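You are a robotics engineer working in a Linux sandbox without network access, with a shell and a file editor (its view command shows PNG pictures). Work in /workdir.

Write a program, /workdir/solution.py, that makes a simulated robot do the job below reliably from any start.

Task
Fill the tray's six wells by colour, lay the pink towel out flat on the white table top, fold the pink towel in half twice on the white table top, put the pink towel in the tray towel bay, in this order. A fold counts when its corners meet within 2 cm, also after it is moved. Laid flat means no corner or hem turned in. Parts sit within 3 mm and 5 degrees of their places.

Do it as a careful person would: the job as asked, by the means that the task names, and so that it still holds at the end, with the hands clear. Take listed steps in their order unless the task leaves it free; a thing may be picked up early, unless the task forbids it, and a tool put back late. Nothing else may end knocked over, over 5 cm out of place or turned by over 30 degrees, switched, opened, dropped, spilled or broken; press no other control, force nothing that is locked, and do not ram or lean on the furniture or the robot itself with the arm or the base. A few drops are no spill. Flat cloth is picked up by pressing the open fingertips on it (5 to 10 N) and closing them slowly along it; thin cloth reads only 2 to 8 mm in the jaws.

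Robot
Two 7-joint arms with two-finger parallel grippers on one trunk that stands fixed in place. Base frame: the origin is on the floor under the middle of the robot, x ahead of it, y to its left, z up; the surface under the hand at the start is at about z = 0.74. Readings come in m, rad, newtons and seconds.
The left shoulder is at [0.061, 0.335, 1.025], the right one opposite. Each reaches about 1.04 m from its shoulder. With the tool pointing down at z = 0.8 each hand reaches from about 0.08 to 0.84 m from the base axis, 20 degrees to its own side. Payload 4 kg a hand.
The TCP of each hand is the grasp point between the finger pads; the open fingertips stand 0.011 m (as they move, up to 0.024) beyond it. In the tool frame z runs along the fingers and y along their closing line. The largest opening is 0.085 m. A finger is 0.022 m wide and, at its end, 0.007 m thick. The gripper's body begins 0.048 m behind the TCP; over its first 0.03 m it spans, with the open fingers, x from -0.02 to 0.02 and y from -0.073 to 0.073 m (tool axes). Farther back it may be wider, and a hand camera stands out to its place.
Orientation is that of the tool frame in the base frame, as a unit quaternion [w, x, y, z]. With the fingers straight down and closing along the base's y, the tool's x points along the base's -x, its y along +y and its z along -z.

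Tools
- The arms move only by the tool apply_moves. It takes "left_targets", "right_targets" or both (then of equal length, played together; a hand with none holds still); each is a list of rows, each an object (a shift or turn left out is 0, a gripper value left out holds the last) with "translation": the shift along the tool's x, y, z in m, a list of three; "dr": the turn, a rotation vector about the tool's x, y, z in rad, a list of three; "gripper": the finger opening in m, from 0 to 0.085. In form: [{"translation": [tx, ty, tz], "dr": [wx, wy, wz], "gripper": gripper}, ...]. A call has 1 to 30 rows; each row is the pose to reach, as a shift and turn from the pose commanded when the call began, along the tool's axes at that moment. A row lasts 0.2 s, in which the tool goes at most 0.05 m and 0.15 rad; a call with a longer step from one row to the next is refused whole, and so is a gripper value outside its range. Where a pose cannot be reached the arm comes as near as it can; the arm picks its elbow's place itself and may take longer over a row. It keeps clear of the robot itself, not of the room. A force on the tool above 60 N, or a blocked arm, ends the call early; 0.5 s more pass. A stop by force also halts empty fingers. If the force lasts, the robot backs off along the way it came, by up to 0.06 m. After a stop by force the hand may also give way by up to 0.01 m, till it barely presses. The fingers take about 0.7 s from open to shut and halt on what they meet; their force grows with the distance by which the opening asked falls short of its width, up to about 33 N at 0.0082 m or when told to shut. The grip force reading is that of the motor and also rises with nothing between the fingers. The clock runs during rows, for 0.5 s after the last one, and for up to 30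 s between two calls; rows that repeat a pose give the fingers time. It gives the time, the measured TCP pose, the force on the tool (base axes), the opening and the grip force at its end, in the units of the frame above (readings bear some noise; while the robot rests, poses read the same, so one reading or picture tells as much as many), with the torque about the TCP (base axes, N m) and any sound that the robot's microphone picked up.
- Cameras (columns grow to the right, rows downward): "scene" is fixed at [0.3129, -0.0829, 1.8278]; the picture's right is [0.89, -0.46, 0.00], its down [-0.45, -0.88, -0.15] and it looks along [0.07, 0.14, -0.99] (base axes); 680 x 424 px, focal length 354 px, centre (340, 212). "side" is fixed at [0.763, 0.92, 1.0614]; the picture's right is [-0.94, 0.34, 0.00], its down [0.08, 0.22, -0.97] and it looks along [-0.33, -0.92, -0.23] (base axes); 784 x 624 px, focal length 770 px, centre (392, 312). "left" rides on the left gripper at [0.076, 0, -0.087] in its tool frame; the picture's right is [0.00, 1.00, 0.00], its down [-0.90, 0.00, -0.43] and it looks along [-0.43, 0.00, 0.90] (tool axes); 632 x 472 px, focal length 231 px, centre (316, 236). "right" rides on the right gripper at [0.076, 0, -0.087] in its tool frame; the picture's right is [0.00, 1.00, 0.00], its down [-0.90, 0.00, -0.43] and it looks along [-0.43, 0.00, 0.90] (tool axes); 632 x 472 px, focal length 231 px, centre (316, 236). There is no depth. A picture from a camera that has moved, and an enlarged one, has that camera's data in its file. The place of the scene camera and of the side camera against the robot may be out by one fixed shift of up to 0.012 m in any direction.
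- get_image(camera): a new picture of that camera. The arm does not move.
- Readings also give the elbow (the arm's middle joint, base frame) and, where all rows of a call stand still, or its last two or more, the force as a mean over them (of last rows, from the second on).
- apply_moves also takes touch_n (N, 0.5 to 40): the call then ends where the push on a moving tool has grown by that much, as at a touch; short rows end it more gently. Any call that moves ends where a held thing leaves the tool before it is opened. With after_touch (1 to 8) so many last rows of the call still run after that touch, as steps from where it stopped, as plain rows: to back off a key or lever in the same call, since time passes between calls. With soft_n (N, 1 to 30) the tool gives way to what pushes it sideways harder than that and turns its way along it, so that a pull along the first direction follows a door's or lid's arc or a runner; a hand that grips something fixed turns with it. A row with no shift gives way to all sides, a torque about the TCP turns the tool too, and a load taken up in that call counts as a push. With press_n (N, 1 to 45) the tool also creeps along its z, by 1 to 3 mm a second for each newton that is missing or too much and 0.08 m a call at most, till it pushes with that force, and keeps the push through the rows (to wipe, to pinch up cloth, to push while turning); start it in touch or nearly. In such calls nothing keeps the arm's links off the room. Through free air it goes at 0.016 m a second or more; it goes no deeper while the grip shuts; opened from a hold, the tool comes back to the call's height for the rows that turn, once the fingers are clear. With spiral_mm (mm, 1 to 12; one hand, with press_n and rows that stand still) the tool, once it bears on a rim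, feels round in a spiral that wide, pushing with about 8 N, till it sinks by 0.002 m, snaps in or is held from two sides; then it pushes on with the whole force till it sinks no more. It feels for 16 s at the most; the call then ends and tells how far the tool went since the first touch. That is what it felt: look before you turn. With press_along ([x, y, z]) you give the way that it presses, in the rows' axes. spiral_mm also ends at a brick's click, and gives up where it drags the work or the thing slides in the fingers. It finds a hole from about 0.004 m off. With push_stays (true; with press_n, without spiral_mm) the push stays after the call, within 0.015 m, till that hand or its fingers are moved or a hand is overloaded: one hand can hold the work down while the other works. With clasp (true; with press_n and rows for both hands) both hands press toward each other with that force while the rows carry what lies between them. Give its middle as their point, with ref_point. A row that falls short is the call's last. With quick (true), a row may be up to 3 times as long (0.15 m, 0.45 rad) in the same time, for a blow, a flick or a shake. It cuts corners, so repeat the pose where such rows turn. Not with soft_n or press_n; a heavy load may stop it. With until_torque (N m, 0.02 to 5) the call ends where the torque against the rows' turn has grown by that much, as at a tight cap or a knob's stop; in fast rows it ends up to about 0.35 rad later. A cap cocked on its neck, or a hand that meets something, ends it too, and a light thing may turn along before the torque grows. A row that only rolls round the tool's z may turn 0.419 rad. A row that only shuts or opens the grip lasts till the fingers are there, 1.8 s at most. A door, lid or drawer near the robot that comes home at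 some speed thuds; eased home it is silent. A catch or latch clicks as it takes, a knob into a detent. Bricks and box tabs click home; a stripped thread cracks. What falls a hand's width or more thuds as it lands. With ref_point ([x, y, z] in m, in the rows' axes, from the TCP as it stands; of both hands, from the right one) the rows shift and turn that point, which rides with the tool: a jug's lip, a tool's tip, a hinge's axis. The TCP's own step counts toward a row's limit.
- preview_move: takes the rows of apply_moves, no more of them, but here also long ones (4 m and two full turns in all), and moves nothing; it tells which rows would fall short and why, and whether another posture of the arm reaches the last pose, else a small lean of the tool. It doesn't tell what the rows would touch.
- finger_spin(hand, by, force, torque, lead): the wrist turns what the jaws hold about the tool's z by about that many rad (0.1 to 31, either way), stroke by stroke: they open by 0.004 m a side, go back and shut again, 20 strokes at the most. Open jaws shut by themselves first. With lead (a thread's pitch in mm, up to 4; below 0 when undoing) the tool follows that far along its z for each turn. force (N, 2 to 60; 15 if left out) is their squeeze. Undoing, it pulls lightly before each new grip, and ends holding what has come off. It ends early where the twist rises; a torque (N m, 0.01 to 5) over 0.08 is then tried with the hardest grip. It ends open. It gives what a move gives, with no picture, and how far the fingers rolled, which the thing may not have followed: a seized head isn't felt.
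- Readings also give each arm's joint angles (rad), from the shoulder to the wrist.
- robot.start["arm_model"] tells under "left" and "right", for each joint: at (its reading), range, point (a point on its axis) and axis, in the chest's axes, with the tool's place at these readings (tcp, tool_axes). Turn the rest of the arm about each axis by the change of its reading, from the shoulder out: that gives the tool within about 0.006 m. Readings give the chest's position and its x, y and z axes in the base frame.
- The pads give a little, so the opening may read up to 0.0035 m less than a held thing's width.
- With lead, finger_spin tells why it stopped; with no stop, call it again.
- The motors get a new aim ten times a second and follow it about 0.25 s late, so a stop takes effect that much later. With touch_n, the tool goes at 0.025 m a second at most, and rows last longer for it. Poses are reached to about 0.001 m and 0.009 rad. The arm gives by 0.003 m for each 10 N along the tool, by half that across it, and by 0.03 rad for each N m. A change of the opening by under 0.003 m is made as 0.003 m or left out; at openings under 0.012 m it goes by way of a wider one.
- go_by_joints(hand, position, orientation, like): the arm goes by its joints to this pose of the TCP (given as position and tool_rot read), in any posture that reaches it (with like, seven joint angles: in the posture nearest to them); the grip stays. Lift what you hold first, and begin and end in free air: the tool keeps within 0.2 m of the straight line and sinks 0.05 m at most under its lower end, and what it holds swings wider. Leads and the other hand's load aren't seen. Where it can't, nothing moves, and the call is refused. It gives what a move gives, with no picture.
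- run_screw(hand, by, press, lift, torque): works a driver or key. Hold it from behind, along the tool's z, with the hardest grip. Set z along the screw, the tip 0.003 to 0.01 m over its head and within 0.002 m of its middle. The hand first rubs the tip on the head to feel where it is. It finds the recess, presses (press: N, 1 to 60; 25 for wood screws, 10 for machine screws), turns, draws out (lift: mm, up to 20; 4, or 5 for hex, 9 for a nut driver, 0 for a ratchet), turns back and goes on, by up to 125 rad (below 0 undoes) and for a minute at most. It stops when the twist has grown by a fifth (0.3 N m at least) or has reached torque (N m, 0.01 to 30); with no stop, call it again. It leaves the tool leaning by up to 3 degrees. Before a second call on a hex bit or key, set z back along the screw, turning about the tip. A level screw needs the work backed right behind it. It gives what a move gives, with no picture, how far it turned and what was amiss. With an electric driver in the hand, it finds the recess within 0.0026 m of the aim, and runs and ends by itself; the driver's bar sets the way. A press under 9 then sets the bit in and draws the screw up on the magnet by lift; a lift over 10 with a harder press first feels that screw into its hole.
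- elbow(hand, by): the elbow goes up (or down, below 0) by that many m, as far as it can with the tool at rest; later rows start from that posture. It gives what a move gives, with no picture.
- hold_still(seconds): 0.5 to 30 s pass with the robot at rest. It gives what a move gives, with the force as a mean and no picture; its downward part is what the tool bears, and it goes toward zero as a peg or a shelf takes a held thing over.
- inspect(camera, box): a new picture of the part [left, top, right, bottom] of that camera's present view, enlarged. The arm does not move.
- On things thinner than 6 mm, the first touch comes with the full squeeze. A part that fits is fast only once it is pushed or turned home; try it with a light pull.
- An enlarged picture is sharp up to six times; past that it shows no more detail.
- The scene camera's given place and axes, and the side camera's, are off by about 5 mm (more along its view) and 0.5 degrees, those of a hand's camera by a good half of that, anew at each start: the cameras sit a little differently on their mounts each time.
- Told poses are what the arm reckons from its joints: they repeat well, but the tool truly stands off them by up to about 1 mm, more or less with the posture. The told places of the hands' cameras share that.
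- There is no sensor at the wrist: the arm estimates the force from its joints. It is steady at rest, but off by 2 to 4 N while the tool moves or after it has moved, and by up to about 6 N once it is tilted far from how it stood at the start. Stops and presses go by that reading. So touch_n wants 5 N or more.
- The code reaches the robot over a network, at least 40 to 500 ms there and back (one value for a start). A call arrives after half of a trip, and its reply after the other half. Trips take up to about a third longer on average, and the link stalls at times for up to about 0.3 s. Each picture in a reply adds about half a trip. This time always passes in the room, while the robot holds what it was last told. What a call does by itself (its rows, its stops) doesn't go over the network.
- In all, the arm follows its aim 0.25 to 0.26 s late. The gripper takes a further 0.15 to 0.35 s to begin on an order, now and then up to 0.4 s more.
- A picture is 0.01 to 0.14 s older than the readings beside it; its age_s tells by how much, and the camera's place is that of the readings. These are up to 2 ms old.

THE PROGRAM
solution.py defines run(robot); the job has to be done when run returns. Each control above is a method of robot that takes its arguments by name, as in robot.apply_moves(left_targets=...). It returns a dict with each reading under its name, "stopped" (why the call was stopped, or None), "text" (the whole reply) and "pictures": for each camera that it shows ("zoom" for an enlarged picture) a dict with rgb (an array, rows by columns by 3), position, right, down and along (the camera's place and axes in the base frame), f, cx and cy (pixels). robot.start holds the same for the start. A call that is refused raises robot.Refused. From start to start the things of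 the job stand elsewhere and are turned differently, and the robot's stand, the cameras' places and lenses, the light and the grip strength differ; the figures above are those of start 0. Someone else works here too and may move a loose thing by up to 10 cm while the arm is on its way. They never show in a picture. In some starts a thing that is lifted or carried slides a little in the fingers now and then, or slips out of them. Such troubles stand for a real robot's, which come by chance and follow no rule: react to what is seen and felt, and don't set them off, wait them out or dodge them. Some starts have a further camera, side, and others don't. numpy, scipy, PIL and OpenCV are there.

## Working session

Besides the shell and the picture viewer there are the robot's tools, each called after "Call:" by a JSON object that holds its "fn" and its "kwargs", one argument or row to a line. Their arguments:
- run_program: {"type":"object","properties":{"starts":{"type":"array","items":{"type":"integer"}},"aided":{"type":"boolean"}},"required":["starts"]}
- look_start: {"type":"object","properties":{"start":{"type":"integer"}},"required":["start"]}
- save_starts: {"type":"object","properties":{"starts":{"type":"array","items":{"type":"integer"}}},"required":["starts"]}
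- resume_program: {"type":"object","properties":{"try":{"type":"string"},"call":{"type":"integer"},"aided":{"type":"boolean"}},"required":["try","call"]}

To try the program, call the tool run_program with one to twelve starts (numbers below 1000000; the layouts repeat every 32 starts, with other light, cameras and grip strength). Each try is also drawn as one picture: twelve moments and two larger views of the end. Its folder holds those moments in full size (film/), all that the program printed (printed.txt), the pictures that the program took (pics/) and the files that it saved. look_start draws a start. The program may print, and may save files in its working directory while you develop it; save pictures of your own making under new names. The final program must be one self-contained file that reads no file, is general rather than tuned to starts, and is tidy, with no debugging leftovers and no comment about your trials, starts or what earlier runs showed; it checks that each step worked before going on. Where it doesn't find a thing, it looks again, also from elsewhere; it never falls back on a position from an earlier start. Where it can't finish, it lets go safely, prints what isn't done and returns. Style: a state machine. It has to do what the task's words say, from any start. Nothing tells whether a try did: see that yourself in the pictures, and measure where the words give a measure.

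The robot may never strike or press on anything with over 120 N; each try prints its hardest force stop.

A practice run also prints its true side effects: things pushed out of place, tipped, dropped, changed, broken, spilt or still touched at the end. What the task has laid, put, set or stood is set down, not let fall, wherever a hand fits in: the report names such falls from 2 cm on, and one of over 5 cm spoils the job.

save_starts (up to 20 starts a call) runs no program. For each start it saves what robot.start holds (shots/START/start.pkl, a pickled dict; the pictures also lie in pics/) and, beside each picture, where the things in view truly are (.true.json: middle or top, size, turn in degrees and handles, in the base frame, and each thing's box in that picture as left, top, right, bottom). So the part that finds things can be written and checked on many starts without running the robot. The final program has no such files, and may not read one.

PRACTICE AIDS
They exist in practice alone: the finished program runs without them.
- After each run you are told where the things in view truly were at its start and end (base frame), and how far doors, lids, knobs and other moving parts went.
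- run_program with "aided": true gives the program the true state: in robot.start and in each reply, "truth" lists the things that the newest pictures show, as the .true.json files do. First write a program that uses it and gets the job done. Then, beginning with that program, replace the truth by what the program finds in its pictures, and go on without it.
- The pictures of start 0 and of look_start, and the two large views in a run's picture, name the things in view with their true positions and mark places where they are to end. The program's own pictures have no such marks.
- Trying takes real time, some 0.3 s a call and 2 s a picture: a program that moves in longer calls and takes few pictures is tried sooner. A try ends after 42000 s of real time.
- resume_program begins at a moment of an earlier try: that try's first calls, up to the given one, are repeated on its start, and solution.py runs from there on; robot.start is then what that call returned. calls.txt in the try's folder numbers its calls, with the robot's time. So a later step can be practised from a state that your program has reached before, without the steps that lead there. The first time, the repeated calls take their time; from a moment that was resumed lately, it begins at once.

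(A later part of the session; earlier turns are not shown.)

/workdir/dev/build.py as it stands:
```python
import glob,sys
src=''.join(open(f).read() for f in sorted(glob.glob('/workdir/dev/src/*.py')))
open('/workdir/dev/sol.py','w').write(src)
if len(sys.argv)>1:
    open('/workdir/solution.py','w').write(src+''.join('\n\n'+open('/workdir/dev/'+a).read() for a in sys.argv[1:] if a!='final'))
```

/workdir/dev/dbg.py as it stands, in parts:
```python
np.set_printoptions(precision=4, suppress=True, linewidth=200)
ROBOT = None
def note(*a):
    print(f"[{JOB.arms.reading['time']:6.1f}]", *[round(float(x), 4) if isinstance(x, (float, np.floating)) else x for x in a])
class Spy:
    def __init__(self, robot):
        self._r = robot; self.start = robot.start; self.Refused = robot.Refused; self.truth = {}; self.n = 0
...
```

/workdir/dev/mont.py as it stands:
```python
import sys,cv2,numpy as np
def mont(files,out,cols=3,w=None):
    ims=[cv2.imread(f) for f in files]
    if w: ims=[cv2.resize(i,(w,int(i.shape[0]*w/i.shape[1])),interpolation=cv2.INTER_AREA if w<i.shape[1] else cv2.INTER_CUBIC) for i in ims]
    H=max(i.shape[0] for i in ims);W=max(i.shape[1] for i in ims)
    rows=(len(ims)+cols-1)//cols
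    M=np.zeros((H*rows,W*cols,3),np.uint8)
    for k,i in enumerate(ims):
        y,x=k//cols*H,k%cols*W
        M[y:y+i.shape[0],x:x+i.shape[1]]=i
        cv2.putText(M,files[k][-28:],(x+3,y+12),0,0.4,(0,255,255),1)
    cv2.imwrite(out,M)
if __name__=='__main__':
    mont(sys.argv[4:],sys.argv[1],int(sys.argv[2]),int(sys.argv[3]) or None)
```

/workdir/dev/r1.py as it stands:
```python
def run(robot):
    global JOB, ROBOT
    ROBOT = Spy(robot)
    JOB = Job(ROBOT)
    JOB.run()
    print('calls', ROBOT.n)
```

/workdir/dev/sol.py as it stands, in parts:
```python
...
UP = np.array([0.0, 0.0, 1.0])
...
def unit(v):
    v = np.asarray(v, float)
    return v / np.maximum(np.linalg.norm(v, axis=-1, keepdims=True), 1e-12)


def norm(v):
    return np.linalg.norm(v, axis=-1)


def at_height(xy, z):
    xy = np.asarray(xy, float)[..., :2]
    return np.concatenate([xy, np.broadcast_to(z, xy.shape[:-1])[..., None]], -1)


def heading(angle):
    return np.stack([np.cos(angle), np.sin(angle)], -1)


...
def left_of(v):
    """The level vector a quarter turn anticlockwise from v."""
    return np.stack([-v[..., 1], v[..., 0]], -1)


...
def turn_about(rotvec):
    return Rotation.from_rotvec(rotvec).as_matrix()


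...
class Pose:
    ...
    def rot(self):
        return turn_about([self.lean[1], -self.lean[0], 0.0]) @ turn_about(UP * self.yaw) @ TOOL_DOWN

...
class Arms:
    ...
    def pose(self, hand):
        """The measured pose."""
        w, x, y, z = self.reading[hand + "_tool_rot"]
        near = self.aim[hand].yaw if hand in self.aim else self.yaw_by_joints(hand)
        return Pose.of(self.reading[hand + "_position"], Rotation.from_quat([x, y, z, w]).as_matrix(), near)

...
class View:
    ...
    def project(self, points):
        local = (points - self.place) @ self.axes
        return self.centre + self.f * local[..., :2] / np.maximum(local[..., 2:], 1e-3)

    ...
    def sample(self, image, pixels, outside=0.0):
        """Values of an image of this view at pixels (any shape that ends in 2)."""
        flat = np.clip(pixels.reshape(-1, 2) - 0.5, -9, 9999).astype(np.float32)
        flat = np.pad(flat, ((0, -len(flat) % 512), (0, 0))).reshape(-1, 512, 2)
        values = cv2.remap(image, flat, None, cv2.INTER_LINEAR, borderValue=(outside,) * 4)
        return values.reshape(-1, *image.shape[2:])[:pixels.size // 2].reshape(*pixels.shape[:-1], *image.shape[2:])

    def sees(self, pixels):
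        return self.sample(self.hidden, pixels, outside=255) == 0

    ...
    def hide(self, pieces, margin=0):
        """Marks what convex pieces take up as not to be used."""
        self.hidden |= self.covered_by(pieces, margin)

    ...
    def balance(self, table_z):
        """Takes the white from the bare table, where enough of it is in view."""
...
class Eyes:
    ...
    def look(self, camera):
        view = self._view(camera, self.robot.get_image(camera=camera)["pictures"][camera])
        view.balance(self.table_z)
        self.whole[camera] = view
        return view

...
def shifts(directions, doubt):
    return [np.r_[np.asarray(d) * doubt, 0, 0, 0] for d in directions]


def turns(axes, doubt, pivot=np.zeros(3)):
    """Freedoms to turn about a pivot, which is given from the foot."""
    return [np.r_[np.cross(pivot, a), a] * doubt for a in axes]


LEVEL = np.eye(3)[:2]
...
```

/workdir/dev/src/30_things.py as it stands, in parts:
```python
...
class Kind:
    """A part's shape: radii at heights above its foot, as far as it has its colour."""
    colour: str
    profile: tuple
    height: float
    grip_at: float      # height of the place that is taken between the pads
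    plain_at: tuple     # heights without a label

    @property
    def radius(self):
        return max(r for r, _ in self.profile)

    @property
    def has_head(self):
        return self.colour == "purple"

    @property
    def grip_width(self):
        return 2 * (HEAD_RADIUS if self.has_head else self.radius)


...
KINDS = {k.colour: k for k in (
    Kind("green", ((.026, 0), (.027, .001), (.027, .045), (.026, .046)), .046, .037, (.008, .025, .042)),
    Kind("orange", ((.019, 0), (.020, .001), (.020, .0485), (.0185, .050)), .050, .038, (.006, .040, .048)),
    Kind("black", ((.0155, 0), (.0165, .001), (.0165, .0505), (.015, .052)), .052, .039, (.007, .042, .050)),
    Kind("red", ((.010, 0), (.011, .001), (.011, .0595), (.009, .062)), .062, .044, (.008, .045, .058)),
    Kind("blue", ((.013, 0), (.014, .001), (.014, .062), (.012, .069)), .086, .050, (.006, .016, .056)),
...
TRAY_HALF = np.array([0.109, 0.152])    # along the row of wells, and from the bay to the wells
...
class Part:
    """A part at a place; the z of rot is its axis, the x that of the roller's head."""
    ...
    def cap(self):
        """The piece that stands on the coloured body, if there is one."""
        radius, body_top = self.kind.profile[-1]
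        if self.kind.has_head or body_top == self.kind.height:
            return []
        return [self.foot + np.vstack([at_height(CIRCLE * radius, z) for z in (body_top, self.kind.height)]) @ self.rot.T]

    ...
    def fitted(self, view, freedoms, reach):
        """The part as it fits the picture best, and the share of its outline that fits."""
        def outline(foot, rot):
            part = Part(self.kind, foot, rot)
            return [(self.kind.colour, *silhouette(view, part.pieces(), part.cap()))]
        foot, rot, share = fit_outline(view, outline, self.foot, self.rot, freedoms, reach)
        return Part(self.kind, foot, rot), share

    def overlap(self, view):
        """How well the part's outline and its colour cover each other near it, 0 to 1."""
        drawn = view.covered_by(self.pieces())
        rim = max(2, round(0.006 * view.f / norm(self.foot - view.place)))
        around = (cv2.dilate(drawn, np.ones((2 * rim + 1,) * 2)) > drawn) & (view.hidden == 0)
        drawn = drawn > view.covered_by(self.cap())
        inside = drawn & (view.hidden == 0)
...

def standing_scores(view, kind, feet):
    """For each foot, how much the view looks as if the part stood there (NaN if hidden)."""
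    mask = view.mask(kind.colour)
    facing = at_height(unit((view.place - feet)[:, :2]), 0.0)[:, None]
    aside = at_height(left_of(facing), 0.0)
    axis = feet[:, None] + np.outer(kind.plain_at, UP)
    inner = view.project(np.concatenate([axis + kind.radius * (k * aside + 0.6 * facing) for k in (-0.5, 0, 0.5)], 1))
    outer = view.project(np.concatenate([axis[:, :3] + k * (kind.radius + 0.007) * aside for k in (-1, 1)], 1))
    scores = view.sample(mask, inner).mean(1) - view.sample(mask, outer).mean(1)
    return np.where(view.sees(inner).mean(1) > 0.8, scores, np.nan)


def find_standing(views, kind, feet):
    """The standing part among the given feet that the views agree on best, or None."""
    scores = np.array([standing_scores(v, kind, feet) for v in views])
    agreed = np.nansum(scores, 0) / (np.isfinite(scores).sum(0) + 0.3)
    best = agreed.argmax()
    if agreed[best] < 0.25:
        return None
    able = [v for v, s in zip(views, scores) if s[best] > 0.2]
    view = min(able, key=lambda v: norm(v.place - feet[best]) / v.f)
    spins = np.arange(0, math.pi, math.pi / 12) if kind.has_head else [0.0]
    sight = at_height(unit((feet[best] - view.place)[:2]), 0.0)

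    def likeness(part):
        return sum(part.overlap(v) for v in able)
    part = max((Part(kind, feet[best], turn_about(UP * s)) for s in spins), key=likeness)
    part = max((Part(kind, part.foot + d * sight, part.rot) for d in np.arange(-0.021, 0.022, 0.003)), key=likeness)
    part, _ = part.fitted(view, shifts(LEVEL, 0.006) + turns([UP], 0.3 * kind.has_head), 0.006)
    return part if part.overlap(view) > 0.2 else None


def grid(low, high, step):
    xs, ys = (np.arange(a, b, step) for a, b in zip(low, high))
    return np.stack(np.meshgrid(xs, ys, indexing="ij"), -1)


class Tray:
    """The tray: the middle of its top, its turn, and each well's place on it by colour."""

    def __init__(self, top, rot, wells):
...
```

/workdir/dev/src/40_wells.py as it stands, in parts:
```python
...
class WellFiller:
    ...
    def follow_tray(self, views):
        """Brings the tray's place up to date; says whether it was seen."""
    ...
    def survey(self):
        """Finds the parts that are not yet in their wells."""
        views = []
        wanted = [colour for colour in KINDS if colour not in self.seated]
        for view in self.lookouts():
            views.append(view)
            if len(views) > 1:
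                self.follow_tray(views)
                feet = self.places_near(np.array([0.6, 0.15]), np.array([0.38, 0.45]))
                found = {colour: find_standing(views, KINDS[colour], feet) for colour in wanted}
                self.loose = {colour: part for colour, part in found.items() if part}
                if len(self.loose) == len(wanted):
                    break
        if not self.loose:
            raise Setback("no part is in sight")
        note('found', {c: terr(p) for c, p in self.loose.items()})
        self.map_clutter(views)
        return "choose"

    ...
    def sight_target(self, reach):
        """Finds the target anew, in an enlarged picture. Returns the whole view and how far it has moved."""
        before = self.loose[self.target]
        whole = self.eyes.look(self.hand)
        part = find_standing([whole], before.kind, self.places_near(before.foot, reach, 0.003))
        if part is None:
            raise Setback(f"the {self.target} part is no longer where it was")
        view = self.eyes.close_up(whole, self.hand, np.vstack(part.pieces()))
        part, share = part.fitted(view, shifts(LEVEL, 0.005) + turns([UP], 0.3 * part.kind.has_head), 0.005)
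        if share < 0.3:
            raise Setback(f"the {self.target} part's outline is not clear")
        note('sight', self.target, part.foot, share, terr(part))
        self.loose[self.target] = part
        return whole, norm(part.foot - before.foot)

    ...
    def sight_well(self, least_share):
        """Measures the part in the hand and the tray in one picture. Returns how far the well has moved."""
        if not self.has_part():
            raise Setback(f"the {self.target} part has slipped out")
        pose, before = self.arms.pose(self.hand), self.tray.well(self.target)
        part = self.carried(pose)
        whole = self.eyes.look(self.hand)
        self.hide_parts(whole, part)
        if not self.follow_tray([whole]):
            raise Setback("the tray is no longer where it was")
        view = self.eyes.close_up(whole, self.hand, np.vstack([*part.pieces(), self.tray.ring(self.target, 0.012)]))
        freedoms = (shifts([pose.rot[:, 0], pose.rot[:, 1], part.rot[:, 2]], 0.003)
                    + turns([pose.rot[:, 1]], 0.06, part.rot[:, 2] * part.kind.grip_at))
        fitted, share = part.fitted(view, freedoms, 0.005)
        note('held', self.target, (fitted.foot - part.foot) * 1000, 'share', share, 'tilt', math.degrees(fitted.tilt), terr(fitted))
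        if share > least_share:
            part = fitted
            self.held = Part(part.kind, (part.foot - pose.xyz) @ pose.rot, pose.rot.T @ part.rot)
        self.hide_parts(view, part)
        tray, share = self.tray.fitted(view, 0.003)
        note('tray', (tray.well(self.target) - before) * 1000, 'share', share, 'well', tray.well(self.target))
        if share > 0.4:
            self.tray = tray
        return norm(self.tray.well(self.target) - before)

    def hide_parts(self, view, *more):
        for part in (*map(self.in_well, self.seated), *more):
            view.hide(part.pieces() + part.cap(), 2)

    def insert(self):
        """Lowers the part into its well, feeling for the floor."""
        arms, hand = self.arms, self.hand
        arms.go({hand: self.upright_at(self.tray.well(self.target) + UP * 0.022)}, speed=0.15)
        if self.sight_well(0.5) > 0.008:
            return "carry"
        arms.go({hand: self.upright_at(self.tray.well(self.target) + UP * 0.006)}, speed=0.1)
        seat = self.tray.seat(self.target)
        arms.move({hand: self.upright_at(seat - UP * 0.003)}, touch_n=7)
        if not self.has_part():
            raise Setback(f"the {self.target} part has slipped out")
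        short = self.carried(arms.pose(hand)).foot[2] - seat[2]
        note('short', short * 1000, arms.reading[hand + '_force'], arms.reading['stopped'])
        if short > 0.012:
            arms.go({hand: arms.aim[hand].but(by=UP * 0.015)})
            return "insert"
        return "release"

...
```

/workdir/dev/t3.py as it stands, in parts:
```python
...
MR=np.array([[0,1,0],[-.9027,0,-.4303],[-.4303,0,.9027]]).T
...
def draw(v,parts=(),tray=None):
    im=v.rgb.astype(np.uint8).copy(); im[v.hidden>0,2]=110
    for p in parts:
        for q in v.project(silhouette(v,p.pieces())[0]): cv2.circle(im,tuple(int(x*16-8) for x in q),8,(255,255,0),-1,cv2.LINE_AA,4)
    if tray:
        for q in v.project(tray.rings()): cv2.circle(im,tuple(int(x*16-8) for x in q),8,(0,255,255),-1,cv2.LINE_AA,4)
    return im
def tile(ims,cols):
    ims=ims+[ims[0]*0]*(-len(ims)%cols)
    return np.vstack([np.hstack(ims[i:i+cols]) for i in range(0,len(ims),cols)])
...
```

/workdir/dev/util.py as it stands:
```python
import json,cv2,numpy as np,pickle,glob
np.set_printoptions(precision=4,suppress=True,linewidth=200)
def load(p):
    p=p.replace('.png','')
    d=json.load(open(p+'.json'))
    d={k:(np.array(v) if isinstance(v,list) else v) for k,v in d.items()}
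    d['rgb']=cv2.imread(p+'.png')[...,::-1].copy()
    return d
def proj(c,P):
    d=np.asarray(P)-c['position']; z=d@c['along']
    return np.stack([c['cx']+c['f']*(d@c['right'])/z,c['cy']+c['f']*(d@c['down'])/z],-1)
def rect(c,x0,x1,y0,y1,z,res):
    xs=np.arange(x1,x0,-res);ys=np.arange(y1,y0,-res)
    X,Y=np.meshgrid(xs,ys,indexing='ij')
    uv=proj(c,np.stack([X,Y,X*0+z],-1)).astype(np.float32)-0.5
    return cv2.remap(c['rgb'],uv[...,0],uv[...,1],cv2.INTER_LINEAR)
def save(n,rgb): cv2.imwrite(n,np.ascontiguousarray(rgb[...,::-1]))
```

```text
[ 154.7] sight black [0.5955 0.3093 0.74  ] 0.6091 err [ 0.5 -1.7  0. ]
[ 154.7] == approach black
[ 156.7] sight black [0.5864 0.3146 0.74  ] 0.3455 err [-8.6  3.6  0. ]
[ 156.7] == grasp black
[ 159.1] sight black [0.5955 0.3095 0.74  ] 0.6364 err [ 0.5 -1.5  0. ]
[ 159.1] == approach black
approach: the black part's outline is not clear
given up in survey
calls 115

start 9: the program ran to its end; ended at 237 s after 181 calls; force stops 0; side effects: none; picture: runs/008_start9/film.png
truly, at the start (base frame, m): green mask cup middle [0.5, 0.358, 0.763], turned -94.0 degrees; orange scrub pot middle [0.562, 0.266, 0.765], turned -179.0 degrees; blue toner flask middle [0.537, 0.144, 0.783], turned -68.0 degrees; black charcoal tub middle [0.49, -0.073, 0.766], turned -114.0 degrees; red balm stick middle [0.533, 0.008, 0.771], turned 6.0 degrees; purple face roller middle [0.732, 0.35, 0.796], turned 13.0 degrees; pink towel middle [0.724, 0.131, 0.759], its own corners [[0.738, 0.145, 0.743], [0.842, 0.105, 0.749], [0.62, 0.026, 0.743], [0.678, 0.264, 0.743]], 38% lying open; white table top top [0.558, -0.306, 0.74], turned 90.0 degrees; tray towel bay top [0.34, 0.175, 0.745], turned 90.0 degrees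; roller holder middle [0.598, 0.344, 0.753], turned -90.0 degrees; facial tray middle [0.34, 0.219, 0.752], turned -90.0 degrees
truly, at the end (base frame, m): green mask cup middle [0.408, 0.324, 0.779], turned -94.0 degrees; orange scrub pot middle [0.352, 0.343, 0.77], turned -149.0 degrees; blue toner flask middle [0.31, 0.3, 0.788], turned -86.0 degrees; black charcoal tub middle [0.256, 0.317, 0.771], turned -68.0 degrees; red balm stick middle [0.292, 0.349, 0.776], turned 49.0 degrees; purple face roller middle [0.732, 0.35, 0.796], turned 13.0 degrees; pink towel middle [0.724, 0.131, 0.759], its own corners [[0.738, 0.145, 0.743], [0.842, 0.105, 0.749], [0.62, 0.026, 0.743], [0.678, 0.264, 0.743]], 38% lying open; white table top top [0.558, -0.306, 0.74], turned 90.0 degrees; tray towel bay top [0.34, 0.174, 0.745], turned 90.0 degrees; facial tray middle [0.34, 0.218, 0.752], turned -90.0 degrees; roller holder middle [0.598, 0.344, 0.753], turned -90.0 degrees
 == carry green
[ 151.6] held green [-0.7028  0.105   0.4058] share 0.3425 tilt 0.9683 err [-16.2   0.6   0.9] TILT 1
[ 151.6] tray [-0.3135 -0.3189  0.    ] share 0.6667 well [0.4136 0.323  0.7641]
[ 151.6] == insert green
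[ 153.6] held green [ 0.3333 -0.5469 -0.0194] share 0.3699 tilt 0.5345 err [-16.6  -0.3   0.2]
[ 153.6] tray [ 4.2942 -0.638   0.    ] share 0.4314 well [0.4179 0.3223 0.7641]
[ 156.3] short 19.5613 [-1.2, 0.6, -0.3] stopped in row 1 (left hand): the force on the tool changed by as much as was asked; the commanded pose now lies on the row's line, as far along as the tool got
[ 157.2] == insert green
insert: the tray is no longer where it was
[ 158.0] == let go green
[ 159.8] == survey green
[ 164.8] found {'green': 'err [ -7.3  28.5 -16. ] TILT 43', 'purple': 'err [-0.3 -0.7  0.5]'}
[ 164.8] == choose green
[ 164.8] == approach green
approach: the green part is no longer where it was
[ 169.2] == survey green
[ 174.2] found {'green': 'err [ -7.2  27.1 -16. ] TILT 43', 'purple': 'err [-0.2 -0.8  0.5]'}
[ 174.2] == choose green
[ 174.2] == approach green
approach: the green part is no longer where it was
[ 178.6] == survey green
[ 183.8] found {'green': 'err [ -5.8  29.5 -16. ] TILT 43', 'purple': 'err [ 0.  -0.6  0.5]'}
[ 183.8] == choose green
[ 183.8] == approach green
approach: the green part is no longer where it was
[ 188.2] == survey green
[ 193.4] found {'green': 'err [-14.6  27.3 -16. ] TILT 43', 'purple': 'err [-0.  -0.5  0.5]'}
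[ 193.4] == choose green
[ 193.4] == approach green
approach: the green part is no longer where it was
[ 197.8] == survey green
[ 202.8] found {'green': 'err [-10.5  27.  -16. ] TILT 43', 'purple': 'err [-0.2 -0.9  0.5]'}
[ 202.8] == choose green
[ 202.8] == approach green
approach: the green part is no longer where it was
[ 207.1] == survey green
[ 213.0] found {'green': 'err [-10.3  30.6 -16. ] TILT 43', 'purple': 'err [-0.3 -0.8  0.5]'}
[ 213.0] == choose green
[ 213.0] == approach green
approach: the green part is no longer where it was
[ 218.0] == survey green
[ 223.0] found {'green': 'err [-10.8  24.4 -16. ] TILT 43', 'purple': 'err [-0.3 -0.7  0.5]'}
[ 223.0] == choose green
[ 223.0] == approach green
approach: the green part is no longer where it was
[ 227.4] == survey green
[ 232.4] found {'green': 'err [-10.9  27.2 -16. ] TILT 43', 'purple': 'err [-0.1 -0.8  0.5]'}
[ 232.4] == choose green
[ 232.4] == approach green
approach: the green part is no longer where it was
given up in survey
calls 181

start 10: the program ran to its end; ended at 265 s after 219 calls; force stops 0; side effects: none; picture: runs/008_start10/film.png
truly, at the start (base frame, m): green mask cup middle [0.57, 0.508, 0.763], turned -27.0 degrees; orange scrub pot middle [0.576, 0.41, 0.765], turned -97.0 degrees; blue toner flask middle [0.68, 0.08, 0.783], turned -98.0 degrees; black charcoal tub middle [0.703, 0.149, 0.766], turned -10.0 degrees; red balm stick middle [0.455, 0.131, 0.771], turned -160.0 degrees; purple face roller middle [0.856, 0.376, 0.796], turned 173.0 degrees; pink towel middle [0.765, 0.29, 0.759], its own corners [[0.777, 0.297, 0.743], [0.878, 0.254, 0.746], [0.652, 0.203, 0.743], [0.741, 0.417, 0.744]], 36% lying open; white table top top [0.608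, -0.156, 0.74], turned 90.0 degrees; tray towel bay top [0.39, 0.325, 0.745], turned 90.0 degrees; facial tray middle [0.39, 0.369, 0.752], turned -90.0 degrees; roller holder middle [0.648, 0.493, 0.753], turned -90.0 degrees
truly, at the end (base frame, m): green mask cup middle [0.57, 0.508, 0.763], turned -27.0 degrees; orange scrub pot middle [0.402, 0.492, 0.77], turned -82.0 degrees; blue toner flask middle [0.36, 0.45, 0.788], turned -112.0 degrees; black charcoal tub middle [0.306, 0.467, 0.771], turned 79.0 degrees; red balm stick middle [0.343, 0.499, 0.776], turned -99.0 degrees; purple face roller middle [0.856, 0.376, 0.796], turned 173.0 degrees; pink towel middle [0.765, 0.29, 0.759], its own corners [[0.777, 0.297, 0.743], [0.878, 0.254, 0.746], [0.652, 0.203, 0.743], [0.741, 0.417, 0.744]], 36% lying open; white table top top [0.608, -0.156, 0.74], turned 90.0 degrees; tray towel bay top [0.39, 0.325, 0.745], turned 90.0 degrees; roller holder middle [0.648, 0.493, 0.753], turned -90.0 degrees; facial tray middle [0.39, 0.369, 0.752], turned -90.0 degrees; folded grey t-shirt middle [0.462, -0.69, 0.769], turned -89.0 degrees; folded grey t-shirt middle [0.479, -0.685, 0.749], turned -91.0 degrees
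 164.1] sight green [0.5556 0.5041 0.74  ] 0.3091 err [-14.4  -3.9   0. ]
[ 164.1] == grasp green
grasp: the green part's outline is not clear
[ 166.0] == let go green
[ 167.7] == survey green
[ 173.7] found {'green': 'err [-4.9 -1.6  0. ]', 'purple': 'err [-1.2  0.2  0.5]'}
[ 173.7] == choose green
[ 173.7] == approach green
[ 177.8] sight green [0.5567 0.5045 0.74  ] 0.3091 err [-13.3  -3.5   0. ]
[ 177.8] == grasp green
grasp: the green part's outline is not clear
[ 179.7] == let go green
[ 181.6] == survey green
[ 187.6] found {'green': 'err [-4.5 -1.6  0. ]', 'purple': 'err [-1.4  0.2  0.5]'}
[ 187.6] == choose green
[ 187.6] == approach green
[ 191.8] sight green [0.5566 0.5043 0.74  ] 0.3091 err [-13.4  -3.7   0. ]
[ 191.8] == grasp green
grasp: the green part's outline is not clear
[ 193.8] == let go green
[ 195.4] == survey green
[ 201.6] found {'green': 'err [-4.7 -1.4  0. ]', 'purple': 'err [-1.3  0.3  0.5]'}
[ 201.6] == choose green
[ 201.6] == approach green
[ 205.7] sight green [0.5568 0.504  0.74  ] 0.3182 err [-13.2  -4.    0. ]
[ 205.7] == grasp green
grasp: the green part's outline is not clear
[ 207.6] == let go green
[ 209.3] == survey green
[ 215.3] found {'green': 'err [-4.8 -2.   0. ]', 'purple': 'err [-1.   0.1  0.5]'}
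[ 215.3] == choose green
[ 215.3] == approach green
[ 219.4] sight green [0.5568 0.5047 0.74  ] 0.3364 err [-13.2  -3.3   0. ]
[ 219.4] == grasp green
grasp: the green part's outline is not clear
[ 221.5] == let go green
[ 223.1] == survey green
[ 229.2] found {'green': 'err [-5.2 -1.6  0. ]', 'purple': 'err [-1.5  0.1  0.5]'}
[ 229.2] == choose green
[ 229.2] == approach green
[ 233.4] sight green [0.5562 0.5051 0.74  ] 0.3364 err [-13.8  -2.9   0. ]
[ 233.4] == grasp green
grasp: the green part's outline is not clear
[ 235.3] == let go green
[ 237.0] == survey green
[ 243.0] found {'green': 'err [-4.9 -1.8  0. ]', 'purple': 'err [-1.   0.4  0.5]'}
[ 243.0] == choose green
[ 243.0] == approach green
[ 247.1] sight green [0.5565 0.5049 0.74  ] 0.3273 err [-13.5  -3.1   0. ]
[ 247.1] == grasp green
grasp: the green part's outline is not clear
[ 249.2] == let go green
[ 250.7] == survey green
[ 256.8] found {'green': 'err [-4.8 -1.7  0. ]', 'purple': 'err [-1.4  0.2  0.5]'}
[ 256.8] == choose green
[ 256.8] == approach green
[ 260.9] sight green [0.5567 0.5038 0.74  ] 0.3364 err [-13.3  -4.2   0. ]
[ 260.9] == grasp green
grasp: the green part's outline is not clear
[ 262.9] == let go green
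given up in survey
calls 219

start 11: the program ran to its end; ended at 214 s after 187 calls; force stops 0; side effects: none; picture: runs/008_start11/film.png
truly, at the start (base frame, m): green mask cup middle [0.629, 0.208, 0.763], turned -115.0 degrees; orange scrub pot middle [0.619, 0.062, 0.765], turned 146.0 degrees; blue toner flask middle [0.672, -0.014, 0.783], turned 91.0 degrees; black charcoal tub middle [0.634, 0.132, 0.766], turned -161.0 degrees; red balm stick middle [0.567, -0.111, 0.771], turned 12.0 degrees; purple face roller middle [0.734, 0.315, 0.8], turned -71.0 degrees; pink towel middle [0.801, 0.131, 0.759], its own corners [[0.809, 0.145, 0.743], [0.913, 0.095, 0.748], [0.702, 0.005, 0.743], [0.768, 0.261, 0.744]], 36% lying open; white table top top [0.658, -0.356, 0.74], turned 90.0 degrees; tray towel bay top [0.44, 0.125, 0.745], turned 90.0 degrees; facial tray middle [0.44, 0.169, 0.752], turned -90.0 degrees
truly, at the end (base frame, m): green mask cup middle [0.629, 0.208, 0.763], turned -115.0 degrees; orange scrub pot middle [0.452, 0.292, 0.77], turned -170.0 degrees; blue toner flask middle [0.41, 0.25, 0.788], turned 46.0 degrees; black charcoal tub middle [0.356, 0.267, 0.771], turned -131.0 degrees; red balm stick middle [0.393, 0.299, 0.776], turned 72.0 degrees; purple face roller middle [0.734, 0.315, 0.8], turned -71.0 degrees; pink towel middle [0.801, 0.131, 0.759], its own corners [[0.809, 0.145, 0.743], [0.913, 0.095, 0.748], [0.702, 0.005, 0.743], [0.768, 0.261, 0.744]], 36% lying open; white table top top [0.658, -0.356, 0.74], turned 90.0 degrees; tray towel bay top [0.44, 0.125, 0.745], turned 90.0 degrees; roller holder middle [0.734, 0.314, 0.753], turned -71.0 degrees; facial tray middle [0.44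, 0.169, 0.752], turned -90.0 degrees
] 0.3364 err [-12.3   2.    0. ]
[ 125.7] == grasp green
grasp: the green part's outline is not clear
[ 127.6] == let go green
[ 129.2] == survey green
[ 134.1] found {'green': 'err [ 1.3 -1.6  0. ]', 'purple': 'err [ 1.7 -1.  -3.5]'}
[ 134.1] == choose green
[ 134.1] == approach green
approach: the green part's outline is not clear
[ 136.9] == survey green
[ 141.9] found {'green': 'err [ 0.9 -1.9  0. ]', 'purple': 'err [ 2.  -1.3 -3.5]'}
[ 141.9] == choose green
[ 141.9] == approach green
approach: the green part's outline is not clear
[ 144.7] == survey green
[ 149.7] found {'green': 'err [ 1. -2.  0.]', 'purple': 'err [ 2.1 -0.9 -3.5]'}
[ 149.7] == choose green
[ 149.7] == approach green
approach: the green part's outline is not clear
[ 152.6] == survey green
[ 157.5] found {'green': 'err [ 1.2 -1.8  0. ]', 'purple': 'err [ 1.8 -1.2 -3.5]'}
[ 157.5] == choose green
[ 157.5] == approach green
[ 160.3] sight green [0.6169 0.2113 0.74  ] 0.3091 err [-12.1   3.3   0. ]
[ 160.3] == grasp green
grasp: the green part's outline is not clear
[ 162.3] == let go green
[ 163.9] == survey green
[ 168.8] found {'green': 'err [ 0.9 -2.   0. ]', 'purple': 'err [ 1.8 -1.1 -3.5]'}
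[ 168.8] == choose green
[ 168.8] == approach green
[ 171.7] sight green [0.6168 0.2113 0.74  ] 0.3091 err [-12.2   3.3   0. ]
[ 171.7] == grasp green
grasp: the green part's outline is not clear
[ 173.6] == let go green
[ 175.4] == survey green
[ 180.2] found {'green': 'err [ 1.1 -1.7  0. ]', 'purple': 'err [ 2.1 -1.3 -3.5]'}
[ 180.2] == choose green
[ 180.2] == approach green
approach: the green part's outline is not clear
[ 183.1] == survey green
[ 188.0] found {'green': 'err [ 0.8 -1.8  0. ]', 'purple': 'err [ 1.7 -0.8 -3.5]'}
[ 188.0] == choose green
[ 188.0] == approach green
[ 190.9] sight green [0.617 0.211 0.74 ] 0.3273 err [-12.   3.   0.]
[ 190.9] == grasp green
grasp: the green part's outline is not clear
[ 192.9] == let go green
[ 194.5] == survey green
[ 199.3] found {'green': 'err [ 0.8 -1.8  0. ]', 'purple': 'err [ 1.9 -1.  -3.5]'}
[ 199.3] == choose green
[ 199.3] == approach green
approach: the green part's outline is not clear
[ 202.2] == survey green
[ 207.1] found {'green': 'err [1.8 0.3 0. ]', 'purple': 'err [ 1.9 -1.1 -3.5]'}
[ 207.1] == choose green
[ 207.1] == approach green
[ 210.0] sight green [0.6166 0.2104 0.74  ] 0.3273 err [-12.4   2.4   0. ]
[ 210.0] == grasp green
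grasp: the green part's outline is not clear
[ 211.9] == let go green
given up in survey
calls 187

start 12: the program ran to its end; ended at 302 s after 203 calls; force stops 0; side effects: none; picture: runs/008_start12/film.png
truly, at the start (base frame, m): green mask cup middle [0.504, 0.393, 0.763], turned -90.0 degrees; orange scrub pot middle [0.569, 0.311, 0.765], turned -40.0 degrees; blue toner flask middle [0.569, 0.08, 0.783], turned 176.0 degrees; black charcoal tub middle [0.46, -0.049, 0.766], turned 107.0 degrees; red balm stick middle [0.501, 0.251, 0.771], turned 82.0 degrees; purple face roller middle [0.664, 0.414, 0.796], turned -84.0 degrees; pink towel middle [0.728, 0.181, 0.759], its own corners [[0.739, 0.187, 0.743], [0.842, 0.149, 0.748], [0.622, 0.072, 0.743], [0.695, 0.309, 0.743]], 37% lying open; white table top top [0.558, -0.256, 0.74], turned 90.0 degrees; tray towel bay top [0.34, 0.225, 0.745], turned 90.0 degrees; roller holder middle [0.598, 0.394, 0.753], turned -90.0 degrees; facial tray middle [0.34, 0.269, 0.752], turned -90.0 degrees
truly, at the end (base frame, m): green mask cup middle [0.504, 0.393, 0.763], turned -90.0 degrees; orange scrub pot middle [0.352, 0.393, 0.77], turned -24.0 degrees; blue toner flask middle [0.311, 0.351, 0.788], turned 176.0 degrees; black charcoal tub middle [0.255, 0.366, 0.771], turned 167.0 degrees; red balm stick middle [0.292, 0.398, 0.776], turned 127.0 degrees; purple face roller middle [0.664, 0.414, 0.796], turned -84.0 degrees; pink towel middle [0.728, 0.181, 0.759], its own corners [[0.739, 0.187, 0.743], [0.842, 0.149, 0.748], [0.622, 0.072, 0.743], [0.695, 0.309, 0.743]], 37% lying open; white table top top [0.558, -0.256, 0.74], turned 90.0 degrees; tray towel bay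 top [0.34, 0.225, 0.745], turned 90.0 degrees; roller holder middle [0.598, 0.394, 0.753], turned -90.0 degrees; facial tray middle [0.34, 0.269, 0.752], turned -90.0 degrees; folded grey t-shirt middle [0.412, -0.79, 0.769], turned -89.0 degrees; folded grey t-shirt middle [0.429, -0.785, 0.749], turned -91.0 degrees
{'green': 'err [-2.  -0.5  0. ]', 'purple': 'err [ 1.1 -0.5  0.5]'}
[ 185.7] == choose green
[ 185.7] == approach green
[ 189.3] sight green [0.4937 0.39   0.74  ] 0.3182 err [-10.3  -3.    0. ]
[ 189.3] == grasp green
grasp: the green part's outline is not clear
[ 192.4] == let go green
[ 195.1] == survey green
[ 201.6] found {'green': 'err [ 1.8 -0.8  0. ]', 'purple': 'err [ 1.1 -0.5  0.5]'}
[ 201.6] == choose green
[ 201.6] == approach green
approach: the green part's outline is not clear
[ 205.9] == survey green
[ 213.4] found {'green': 'err [-2.1 -0.4  0. ]', 'purple': 'err [ 1.2 -0.8  0.5]'}
[ 213.4] == choose green
[ 213.4] == approach green
[ 217.6] sight green [0.4933 0.3899 0.74  ] 0.3091 err [-10.7  -3.1   0. ]
[ 217.6] == grasp green
grasp: the green part's outline is not clear
[ 220.9] == let go green
[ 223.6] == survey green
[ 230.1] found {'green': 'err [ 2.3 -1.2  0. ]', 'purple': 'err [ 1.2 -0.9  0.5]'}
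[ 230.1] == choose green
[ 230.1] == approach green
[ 234.4] sight green [0.4922 0.3934 0.74  ] 0.3273 err [-11.8   0.4   0. ]
[ 234.4] == grasp green
grasp: the green part's outline is not clear
[ 237.6] == let go green
[ 240.2] == survey green
[ 246.2] found {'green': 'err [ 1.3 -0.5  0. ]', 'purple': 'err [ 1.2 -0.5  0.5]'}
[ 246.2] == choose green
[ 246.2] == approach green
[ 249.8] sight green [0.4926 0.3935 0.74  ] 0.3182 err [-11.4   0.5   0. ]
[ 249.8] == grasp green
grasp: the green part's outline is not clear
[ 253.0] == let go green
[ 255.6] == survey green
[ 261.7] found {'green': 'err [ 1.5 -0.9  0. ]', 'purple': 'err [ 1.  -0.5  0.5]'}
[ 261.7] == choose green
[ 261.7] == approach green
[ 265.3] sight green [0.4922 0.3933 0.74  ] 0.3182 err [-11.8   0.3   0. ]
[ 265.3] == grasp green
grasp: the green part's outline is not clear
[ 268.4] == let go green
[ 271.3] == survey green
[ 277.1] found {'green': 'err [ 0.2 -0.2  0. ]', 'purple': 'err [ 1.  -0.8  0.5]'}
[ 277.1] == choose green
[ 277.1] == approach green
[ 280.6] sight green [0.4932 0.3896 0.74  ] 0.3182 err [-10.8  -3.4   0. ]
[ 280.6] == grasp green
grasp: the green part's outline is not clear
[ 283.8] == let go green
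[ 286.5] == survey green
[ 292.3] found {'green': 'err [-1.7  2.2  0. ]', 'purple': 'err [ 1.4 -0.6  0.5]'}
[ 292.3] == choose green
[ 292.3] == approach green
[ 295.9] sight green [0.4936 0.389  0.74  ] 0.3091 err [-10.4  -4.    0. ]
[ 295.9] == grasp green
grasp: the green part's outline is not clear
[ 299.3] == let go green
given up in survey
calls 203
```

```bash
cd /workdir/dev; grep -v found ../runs/008_start2/printed.txt | sed -n 14,30p | cut -c1-200; for s in 1 3 4 5 6 7 8 9 10 11 12; do grep -h -E "SOUND|STOP|REACH|mount|slipped|missed|locate tray:" ../runs/008_start$s/printed.txt | cut -c1-170 | sed "s/^/$s: /"; done; f() { ls ../runs/008_start$1/pics/*zoom.png | tail -$2 | head -1; }; python3 mont.py m2.png 4 480 $(f 3 1) $(f 3 2) $(f 5 1) $(f 12 1) $(f 8 1) $(f 8 2) $(f 1 1) $(ls ../runs/008_start2/pics/*left.png | tail -2 | head -1)
```

```text
[  54.2] held black [0.1775 0.4146 0.11  ] share 0.6061 tilt 0.3301 err [-0.4  1.5 -0.1] TILT 1
[  54.2] tray [ 0.2156 -0.2063  0.    ] share 1.0 well [0.2549 0.4185 0.764 ]
[  57.5] short 0.2547 [-1.8, -0.5, -0.4] stopped in row 1 (left hand): the force on the tool changed by as much as was asked; the commanded pose now lies on the row's line, as far along as the tool go
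[  57.5] == release black
[  59.8] seated black [ 0.      0.     -0.7692] 0.5909 0.5215 err [-0.1  1.5  0. ]
[  59.8] == choose black
[  59.8] == approach red
[  64.2] sight red [0.5074 0.1479 0.74  ] 0.8455 err [0.4 2.9 0. ]
[  64.2] == grasp red
[  66.2] sight red [0.5073 0.1476 0.74  ] 0.8364 err [0.3 2.6 0. ]
[  70.9] == carry red
   SOUND 48 ['heard: thud']
   STOP 48 stopped in row 14 (left hand): the held thing left the tool; the commanded pose is now the measured one
carry: a move was stopped: stopped in row 14 (left hand): the held thing left the tool; the commanded pose is now the measured one
[  74.2] == let go red
[  75.4] == survey red
[  80.3] == choose red
1: [  28.3] mount [ 0.5282  1.1652 -4.3847 -2.034  -4.2948 -1.2589] 0.0001 [0.3935 0.3215 0.764 ] cam-tcp [-0.1972  1.1366 -0.0406]
3: [  28.4] mount [ 0.006  -2.3421  2.2773 -4.7791  2.8063  1.0695] 0.0 [0.3424 0.2194 0.764 ] cam-tcp [-0.7346  0.8009  0.1524]
4: [  29.8] mount [ 2.5057  0.2252 -3.2437 -6.1506 -1.7738 -4.2281] 0.0 [0.3903 0.2696 0.764 ] cam-tcp [-0.0254  0.7484 -0.4034]
5: [  28.9] mount [ 0.0215  0.6325 -0.7429 -2.5351  5.2246 -0.0389] 0.0001 [0.3916 0.3192 0.764 ] cam-tcp [-1.1659 -0.1909  0.4809]
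6: [  29.0] mount [-0.7278 -0.4456  0.3591  0.5921 -0.634  -0.1688] 0.0 [0.3405 0.2673 0.764 ] cam-tcp [-1.3253 -0.0745 -0.0598]
7: [  29.3] mount [ 2.0536  1.1503 -4.6954 -5.1717 -1.6022 -1.0455] 0.0001 [0.3905 0.2186 0.764 ] cam-tcp [-0.6736 -0.8299  0.3228]
8: [  29.2] mount [ 0.6762  0.972   2.5261 -0.7999 -0.078  -1.8488] 0.0001 [0.4414 0.2666 0.764 ] cam-tcp [-0.1237 -0.9717 -0.0046]
9: [  29.3] mount [ 0.77   -1.5332  2.3222  2.2671 -0.8757 -0.0915] 0.0001 [0.3425 0.2172 0.7641] cam-tcp [-0.7684 -0.3936  0.1357]
10: [  29.2] mount [-0.556  -1.7463  3.2198  0.485  -2.9205 -0.662 ] 0.0 [0.391 0.367 0.764] cam-tcp [-1.2317 -0.0384  0.2119]
11: [  30.2] mount [ 0.2285  0.9098  8.8204  8.4472  0.7876 -0.5422] 0.0001 [0.4408 0.1665 0.764 ] cam-tcp [ 0.3514 -0.8583  0.1102]
12: [  31.9] mount [ 0.4232  2.4682  3.3911 -4.6084 -7.3728 -1.2392] 0.0001 [0.3435 0.2676 0.7641] cam-tcp [ 1.2712  0.4778 -0.0004]
```

View /workdir/dev/m2.png

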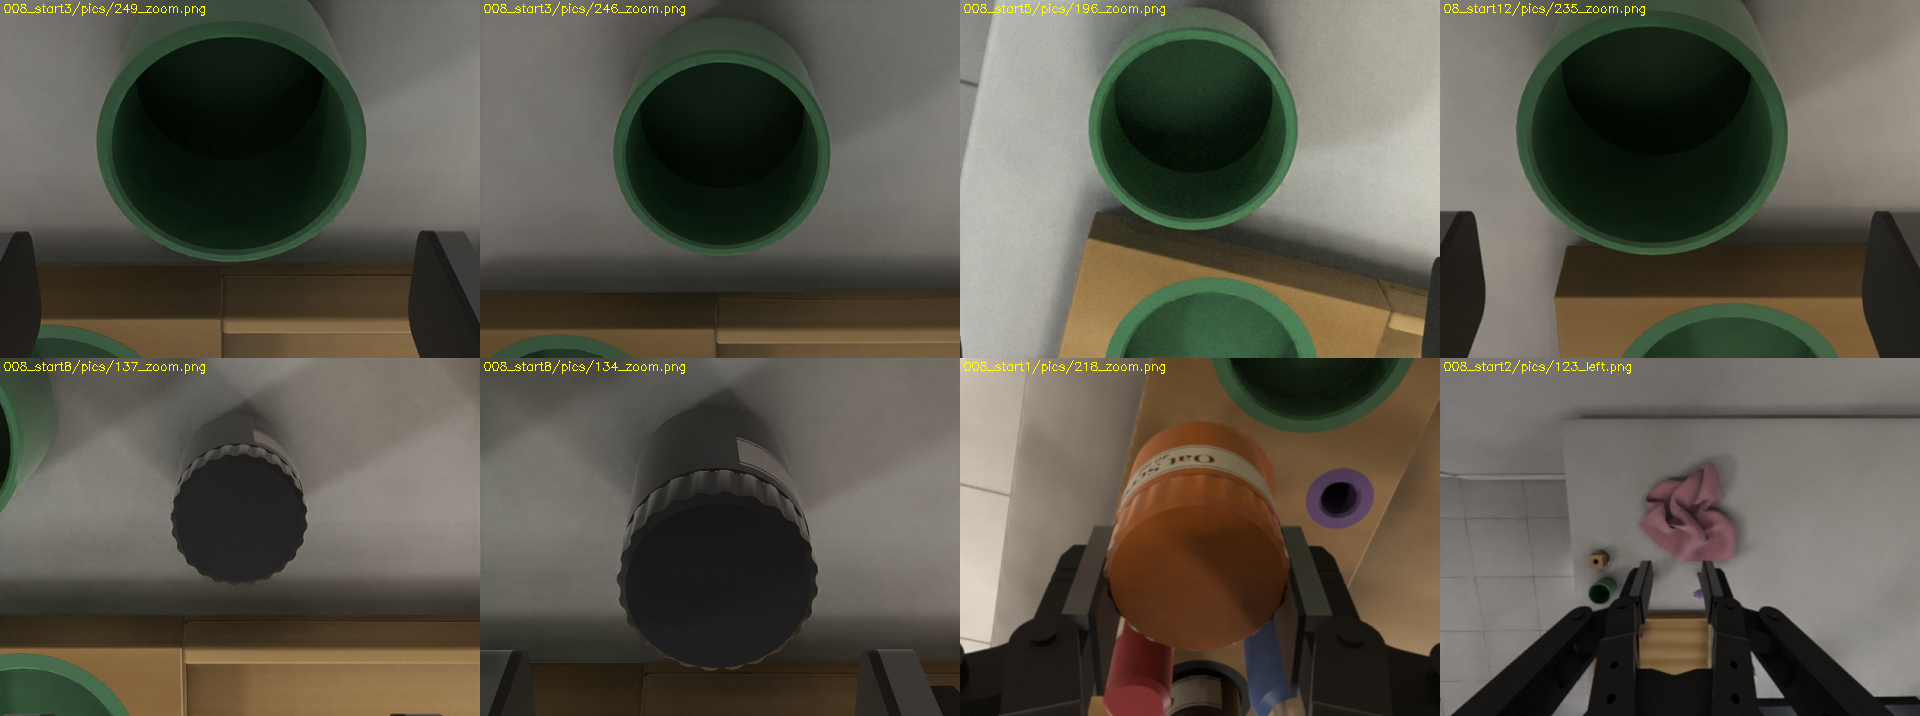

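```bash
cd /workdir/dev; python3 - <<'EOF'
p='src/30_things.py'; s=open(p).read()
old=s[s.index("def standing_scores"):s.index("def grid")]
new='''def standing_scores(view, kind, feet):
    """For each foot, how much the view looks as if the part stood there (NaN if hidden).
    The top counts most, since a glossy side seen from above mirrors the table."""
    mask = view.mask(kind.colour)
    facing = at_height(unit((view.place - feet)[:, :2]), 0.0)[:, None]
    aside = at_height(left_of(facing), 0.0)

    def ring(degrees, radius, heights):
        turn = heading(np.radians(degrees))
        around = feet[:, None] + radius * (turn[:, :1] * facing + turn[:, 1:] * aside)
        return view.project(np.concatenate([around + UP * z for z in heights], 1))
    inner = [ring([-40, 0, 40], 0.8 * kind.radius, kind.plain_at)]
    outer = [ring([-90, 90], kind.radius + 0.007, kind.plain_at[:3])]
    if kind.flat_top:
        inner.append(ring(range(0, 360, 20), kind.radius - 0.003, [kind.height]))
        outer.append(ring(range(105, 256, 30), kind.radius + 0.005, [kind.height]))
    inner, outer = np.concatenate(inner, 1), np.concatenate(outer, 1)
    scores = view.sample(mask, inner).mean(1) - view.sample(mask, outer).mean(1)
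    return np.where(view.sees(inner).mean(1) > 0.8, scores, np.nan)


def find_standing(views, kind, feet):
    """The standing part among the given feet that the views agree on best, or None."""
    scores = np.array([standing_scores(v, kind, feet) for v in views])
    agreed = np.nansum(scores, 0) / (np.isfinite(scores).sum(0) + 0.3)
    best = agreed.argmax()
    if agreed[best] < 0.25:
        return None
    able = [v for v, s in zip(views, scores) if s[best] > 0.2]
    view = min(able, key=lambda v: norm(v.place - feet[best]) / v.f)
    part = Part(kind, feet[best])
    if not kind.flat_top:
        sight = at_height(unit((feet[best] - view.place)[:2]), 0.0)
        spins = np.arange(0, math.pi, math.pi / 12) if kind.has_head else [0.0]

        def likeness(part):
            return sum(part.overlap(v) for v in able)
        part = max((Part(kind, part.foot, turn_about(UP * s)) for s in spins), key=likeness)
        part = max((Part(kind, part.foot + d * sight, part.rot) for d in np.arange(-0.021, 0.022, 0.003)), key=likeness)
    part, _ = part.fitted(view, shifts(LEVEL, 0.004) + turns([UP], 0.3 * kind.has_head), 0.005)
    return part if part.overlap(view) > 0.2 else None


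'''
s=s.replace(old,new)
s=s.replace('''    @property
    def grip_width(self):''','''    @property
    def flat_top(self):
        return self.profile[-1][1] == self.height

    @property
    def grip_width(self):''')
s=s.replace("if self.kind.has_head or body_top == self.kind.height:","if self.kind.has_head or self.kind.flat_top:")
s=s.replace('''        return Part(self.kind, foot, rot), share

''','''        return Part(self.kind, foot, rot), share

    def best_fitted(self, view, freedoms, offsets):
        """The best of several fits that begin at offsets from here."""
        fits = [Part(self.kind, self.foot + offset, self.rot).fitted(view, freedoms, 0.005) for offset in offsets]
        return max(fits, key=lambda fit: fit[1] - 8 * norm(fit[0].foot - self.foot))

''',1)
open(p,'w').write(s)
p='src/40_wells.py'; s=open(p).read()
s=s.replace('''        part, share = part.fitted(view, shifts(LEVEL, 0.005) + turns([UP], 0.3 * part.kind.has_head), 0.005)
''','''        sight = at_height(unit((part.foot - view.place)[:2]), 0.0)
        part, share = part.best_fitted(view, shifts(LEVEL, 0.005) + turns([UP], 0.3 * part.kind.has_head),
                                       np.outer([0, -0.007, 0.007], sight))
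''')
s=s.replace("        fitted, share = part.fitted(view, freedoms, 0.005)\n","""        slides = [*np.outer([0, -0.012, -0.006, 0.006, 0.012], pose.rot[:, 0]), *np.outer([-0.007, -0.014], part.rot[:, 2])]
        fitted, share = part.best_fitted(view, freedoms, slides)
""")
open(p,'w').write(s)
EOF
python3 build.py
cat > t6.py <<'EOF'
from t3 import *
import re,os,sys,collections
res=collections.defaultdict(list); bad=[]
for s in range(1,13):
    P=f'../runs/008_start{s}/'
    m=re.search(r'mount \[([^\]]*)\]',open(P+'printed.txt').read()); mount=np.array(m.group(1).split(),float)/1000
    T={t['name'].split()[0]:t for f in glob.glob(f'../shots/{s}/pics/*.true.json') for t in json.load(open(f))['things']}
    cnt=collections.Counter()
    white=view(sorted(glob.glob(P+'pics/*_left.png'))[1]).white
    for z in sorted(glob.glob(P+'pics/*_zoom.png')):
        n=int(z[-12:-9]); w=P+f'pics/{n-1:03d}_left.png'
        d=json.load(open(w[:-3]+'json')); R=np.array([d['right'],d['down'],d['along']]).T@MR.T; tcp=d['position']-R@[.0763,0,-.087]
        for c,k in KINDS.items():
            if c in T and norm(tcp[:2]-T[c]['centre'][:2])<.03 and cnt[c]<2:
                cnt[c]+=1
                v=view(w,white,mount,k.grip_width+.014); v.balance(.74); vz=view(z,v.white,mount,k.grip_width+.014)
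                t=np.array(T[c]['centre'])
                feet=at_height(grid(t[:2]-.1,t[:2]+.1,.003).reshape(-1,2),.74); feet=feet[~(np.abs(feet[:,:2]-T['facial']['centre'][:2])<TRAY_HALF).all(1)]
                p=find_standing([v],k,feet)
                if p is None: print(s,n,c,'none'); bad.append(draw(v)); continue
                sight=at_height(unit((p.foot-vz.place)[:2]),0.)
                q,sh=p.best_fitted(vz,shifts(LEVEL,.005)+turns([UP],.3*k.has_head),np.outer([0,-.007,.007],sight))
                res[c].append((norm((p.foot-t)[:2])*1000,norm((q.foot-t)[:2])*1000,sh))
                if res[c][-1][1]>4 or sh<.4: print(s,n,c,res[c][-1]); bad.append(draw(vz,[q]))
for c in res: print(c,len(res[c]),'max',np.max(res[c],0),'mean',np.mean(res[c],0),'minshare',np.min(res[c],0)[2])
if bad: save('m1.png',cv2.resize(tile(bad[:12],4),None,fx=.7,fy=.7,interpolation=cv2.INTER_AREA))
EOF
python3 t6.py
```

```text
Traceback (most recent call last):
  File "/workdir/dev/t6.py", line 12, in <module>
    d=json.load(open(w[:-3]+'json')); R=np.array([d['right'],d['down'],d['along']]).T@MR.T; tcp=d['position']-R@[.0763,0,-.087]
                ~~~~^^^^^^^^^^^^^^^
FileNotFoundError: [Errno 2] No such file or directory: '../runs/008_start4/pics/086_left.json'
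```

```bash
cd /workdir/dev; ls ../runs/008_start4/pics | grep png | sed -n 25,36p | tr '\n' ' '; sed -i "s|        d=json.load(open(w\[:-3\]+'json'));|        if not os.path.exists(w): continue\n        d=json.load(open(w[:-3]+'json'));|" t6.py; python3 t6.py
```

```text
051_zoom.png 053_left.png 054_zoom.png 061_left.png 062_zoom.png 064_left.png 065_zoom.png 071_left.png 072_zoom.png 075_left.png 076_zoom.png 078_left.png black 24 max [9.7164 3.8218 0.8091] mean [2.1067 1.3546 0.6826] minshare 0.5636363636363636
red 22 max [3.2262 2.9104 0.9364] mean [1.2742 1.2518 0.8438] minshare 0.6818181818181818
blue 20 max [4.9341 2.0773 0.9211] mean [1.6265 1.3858 0.8542] minshare 0.7662337662337663
orange 20 max [3.1223 2.3633 0.9727] mean [1.3971 1.3618 0.9169] minshare 0.8545454545454545
green 20 max [2.6446 2.3533 1.    ] mean [1.4023 1.3604 0.9599] minshare 0.7818181818181819
```

```bash
cd /workdir/dev; python3 - <<'EOF'
p='src/40_wells.py'; s=open(p).read()
s=s.replace('''                self.follow_tray(views)
                feet''','''                self.follow_tray(views)
                for seen in views:
                    self.hide_wells(seen)
                feet''')
s=s.replace('''        whole = self.eyes.look(self.hand)
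        part = find_standing([whole]''','''        whole = self.eyes.look(self.hand)
        self.hide_wells(whole)
        part = find_standing([whole]''')
s=s.replace('''    def insert(self):''','''    def hide_wells(self, view):
        view.hide([self.tray.ring(colour, 0.003) for colour in KINDS])
        self.hide_parts(view)

    def insert(self):''')
open(p,'w').write(s)
p='dbg.py'; s=open(p).read()
s=s.replace("ROBOT = None\n","""ROBOT = None
import builtins
def print(*a, **k):
    with open('log.txt', 'a') as f: builtins.print(*a, **k, file=f)
""")
open(p,'w').write(s)
EOF
python3 build.py dbg.py r1.py
```

```text
(no output)
```

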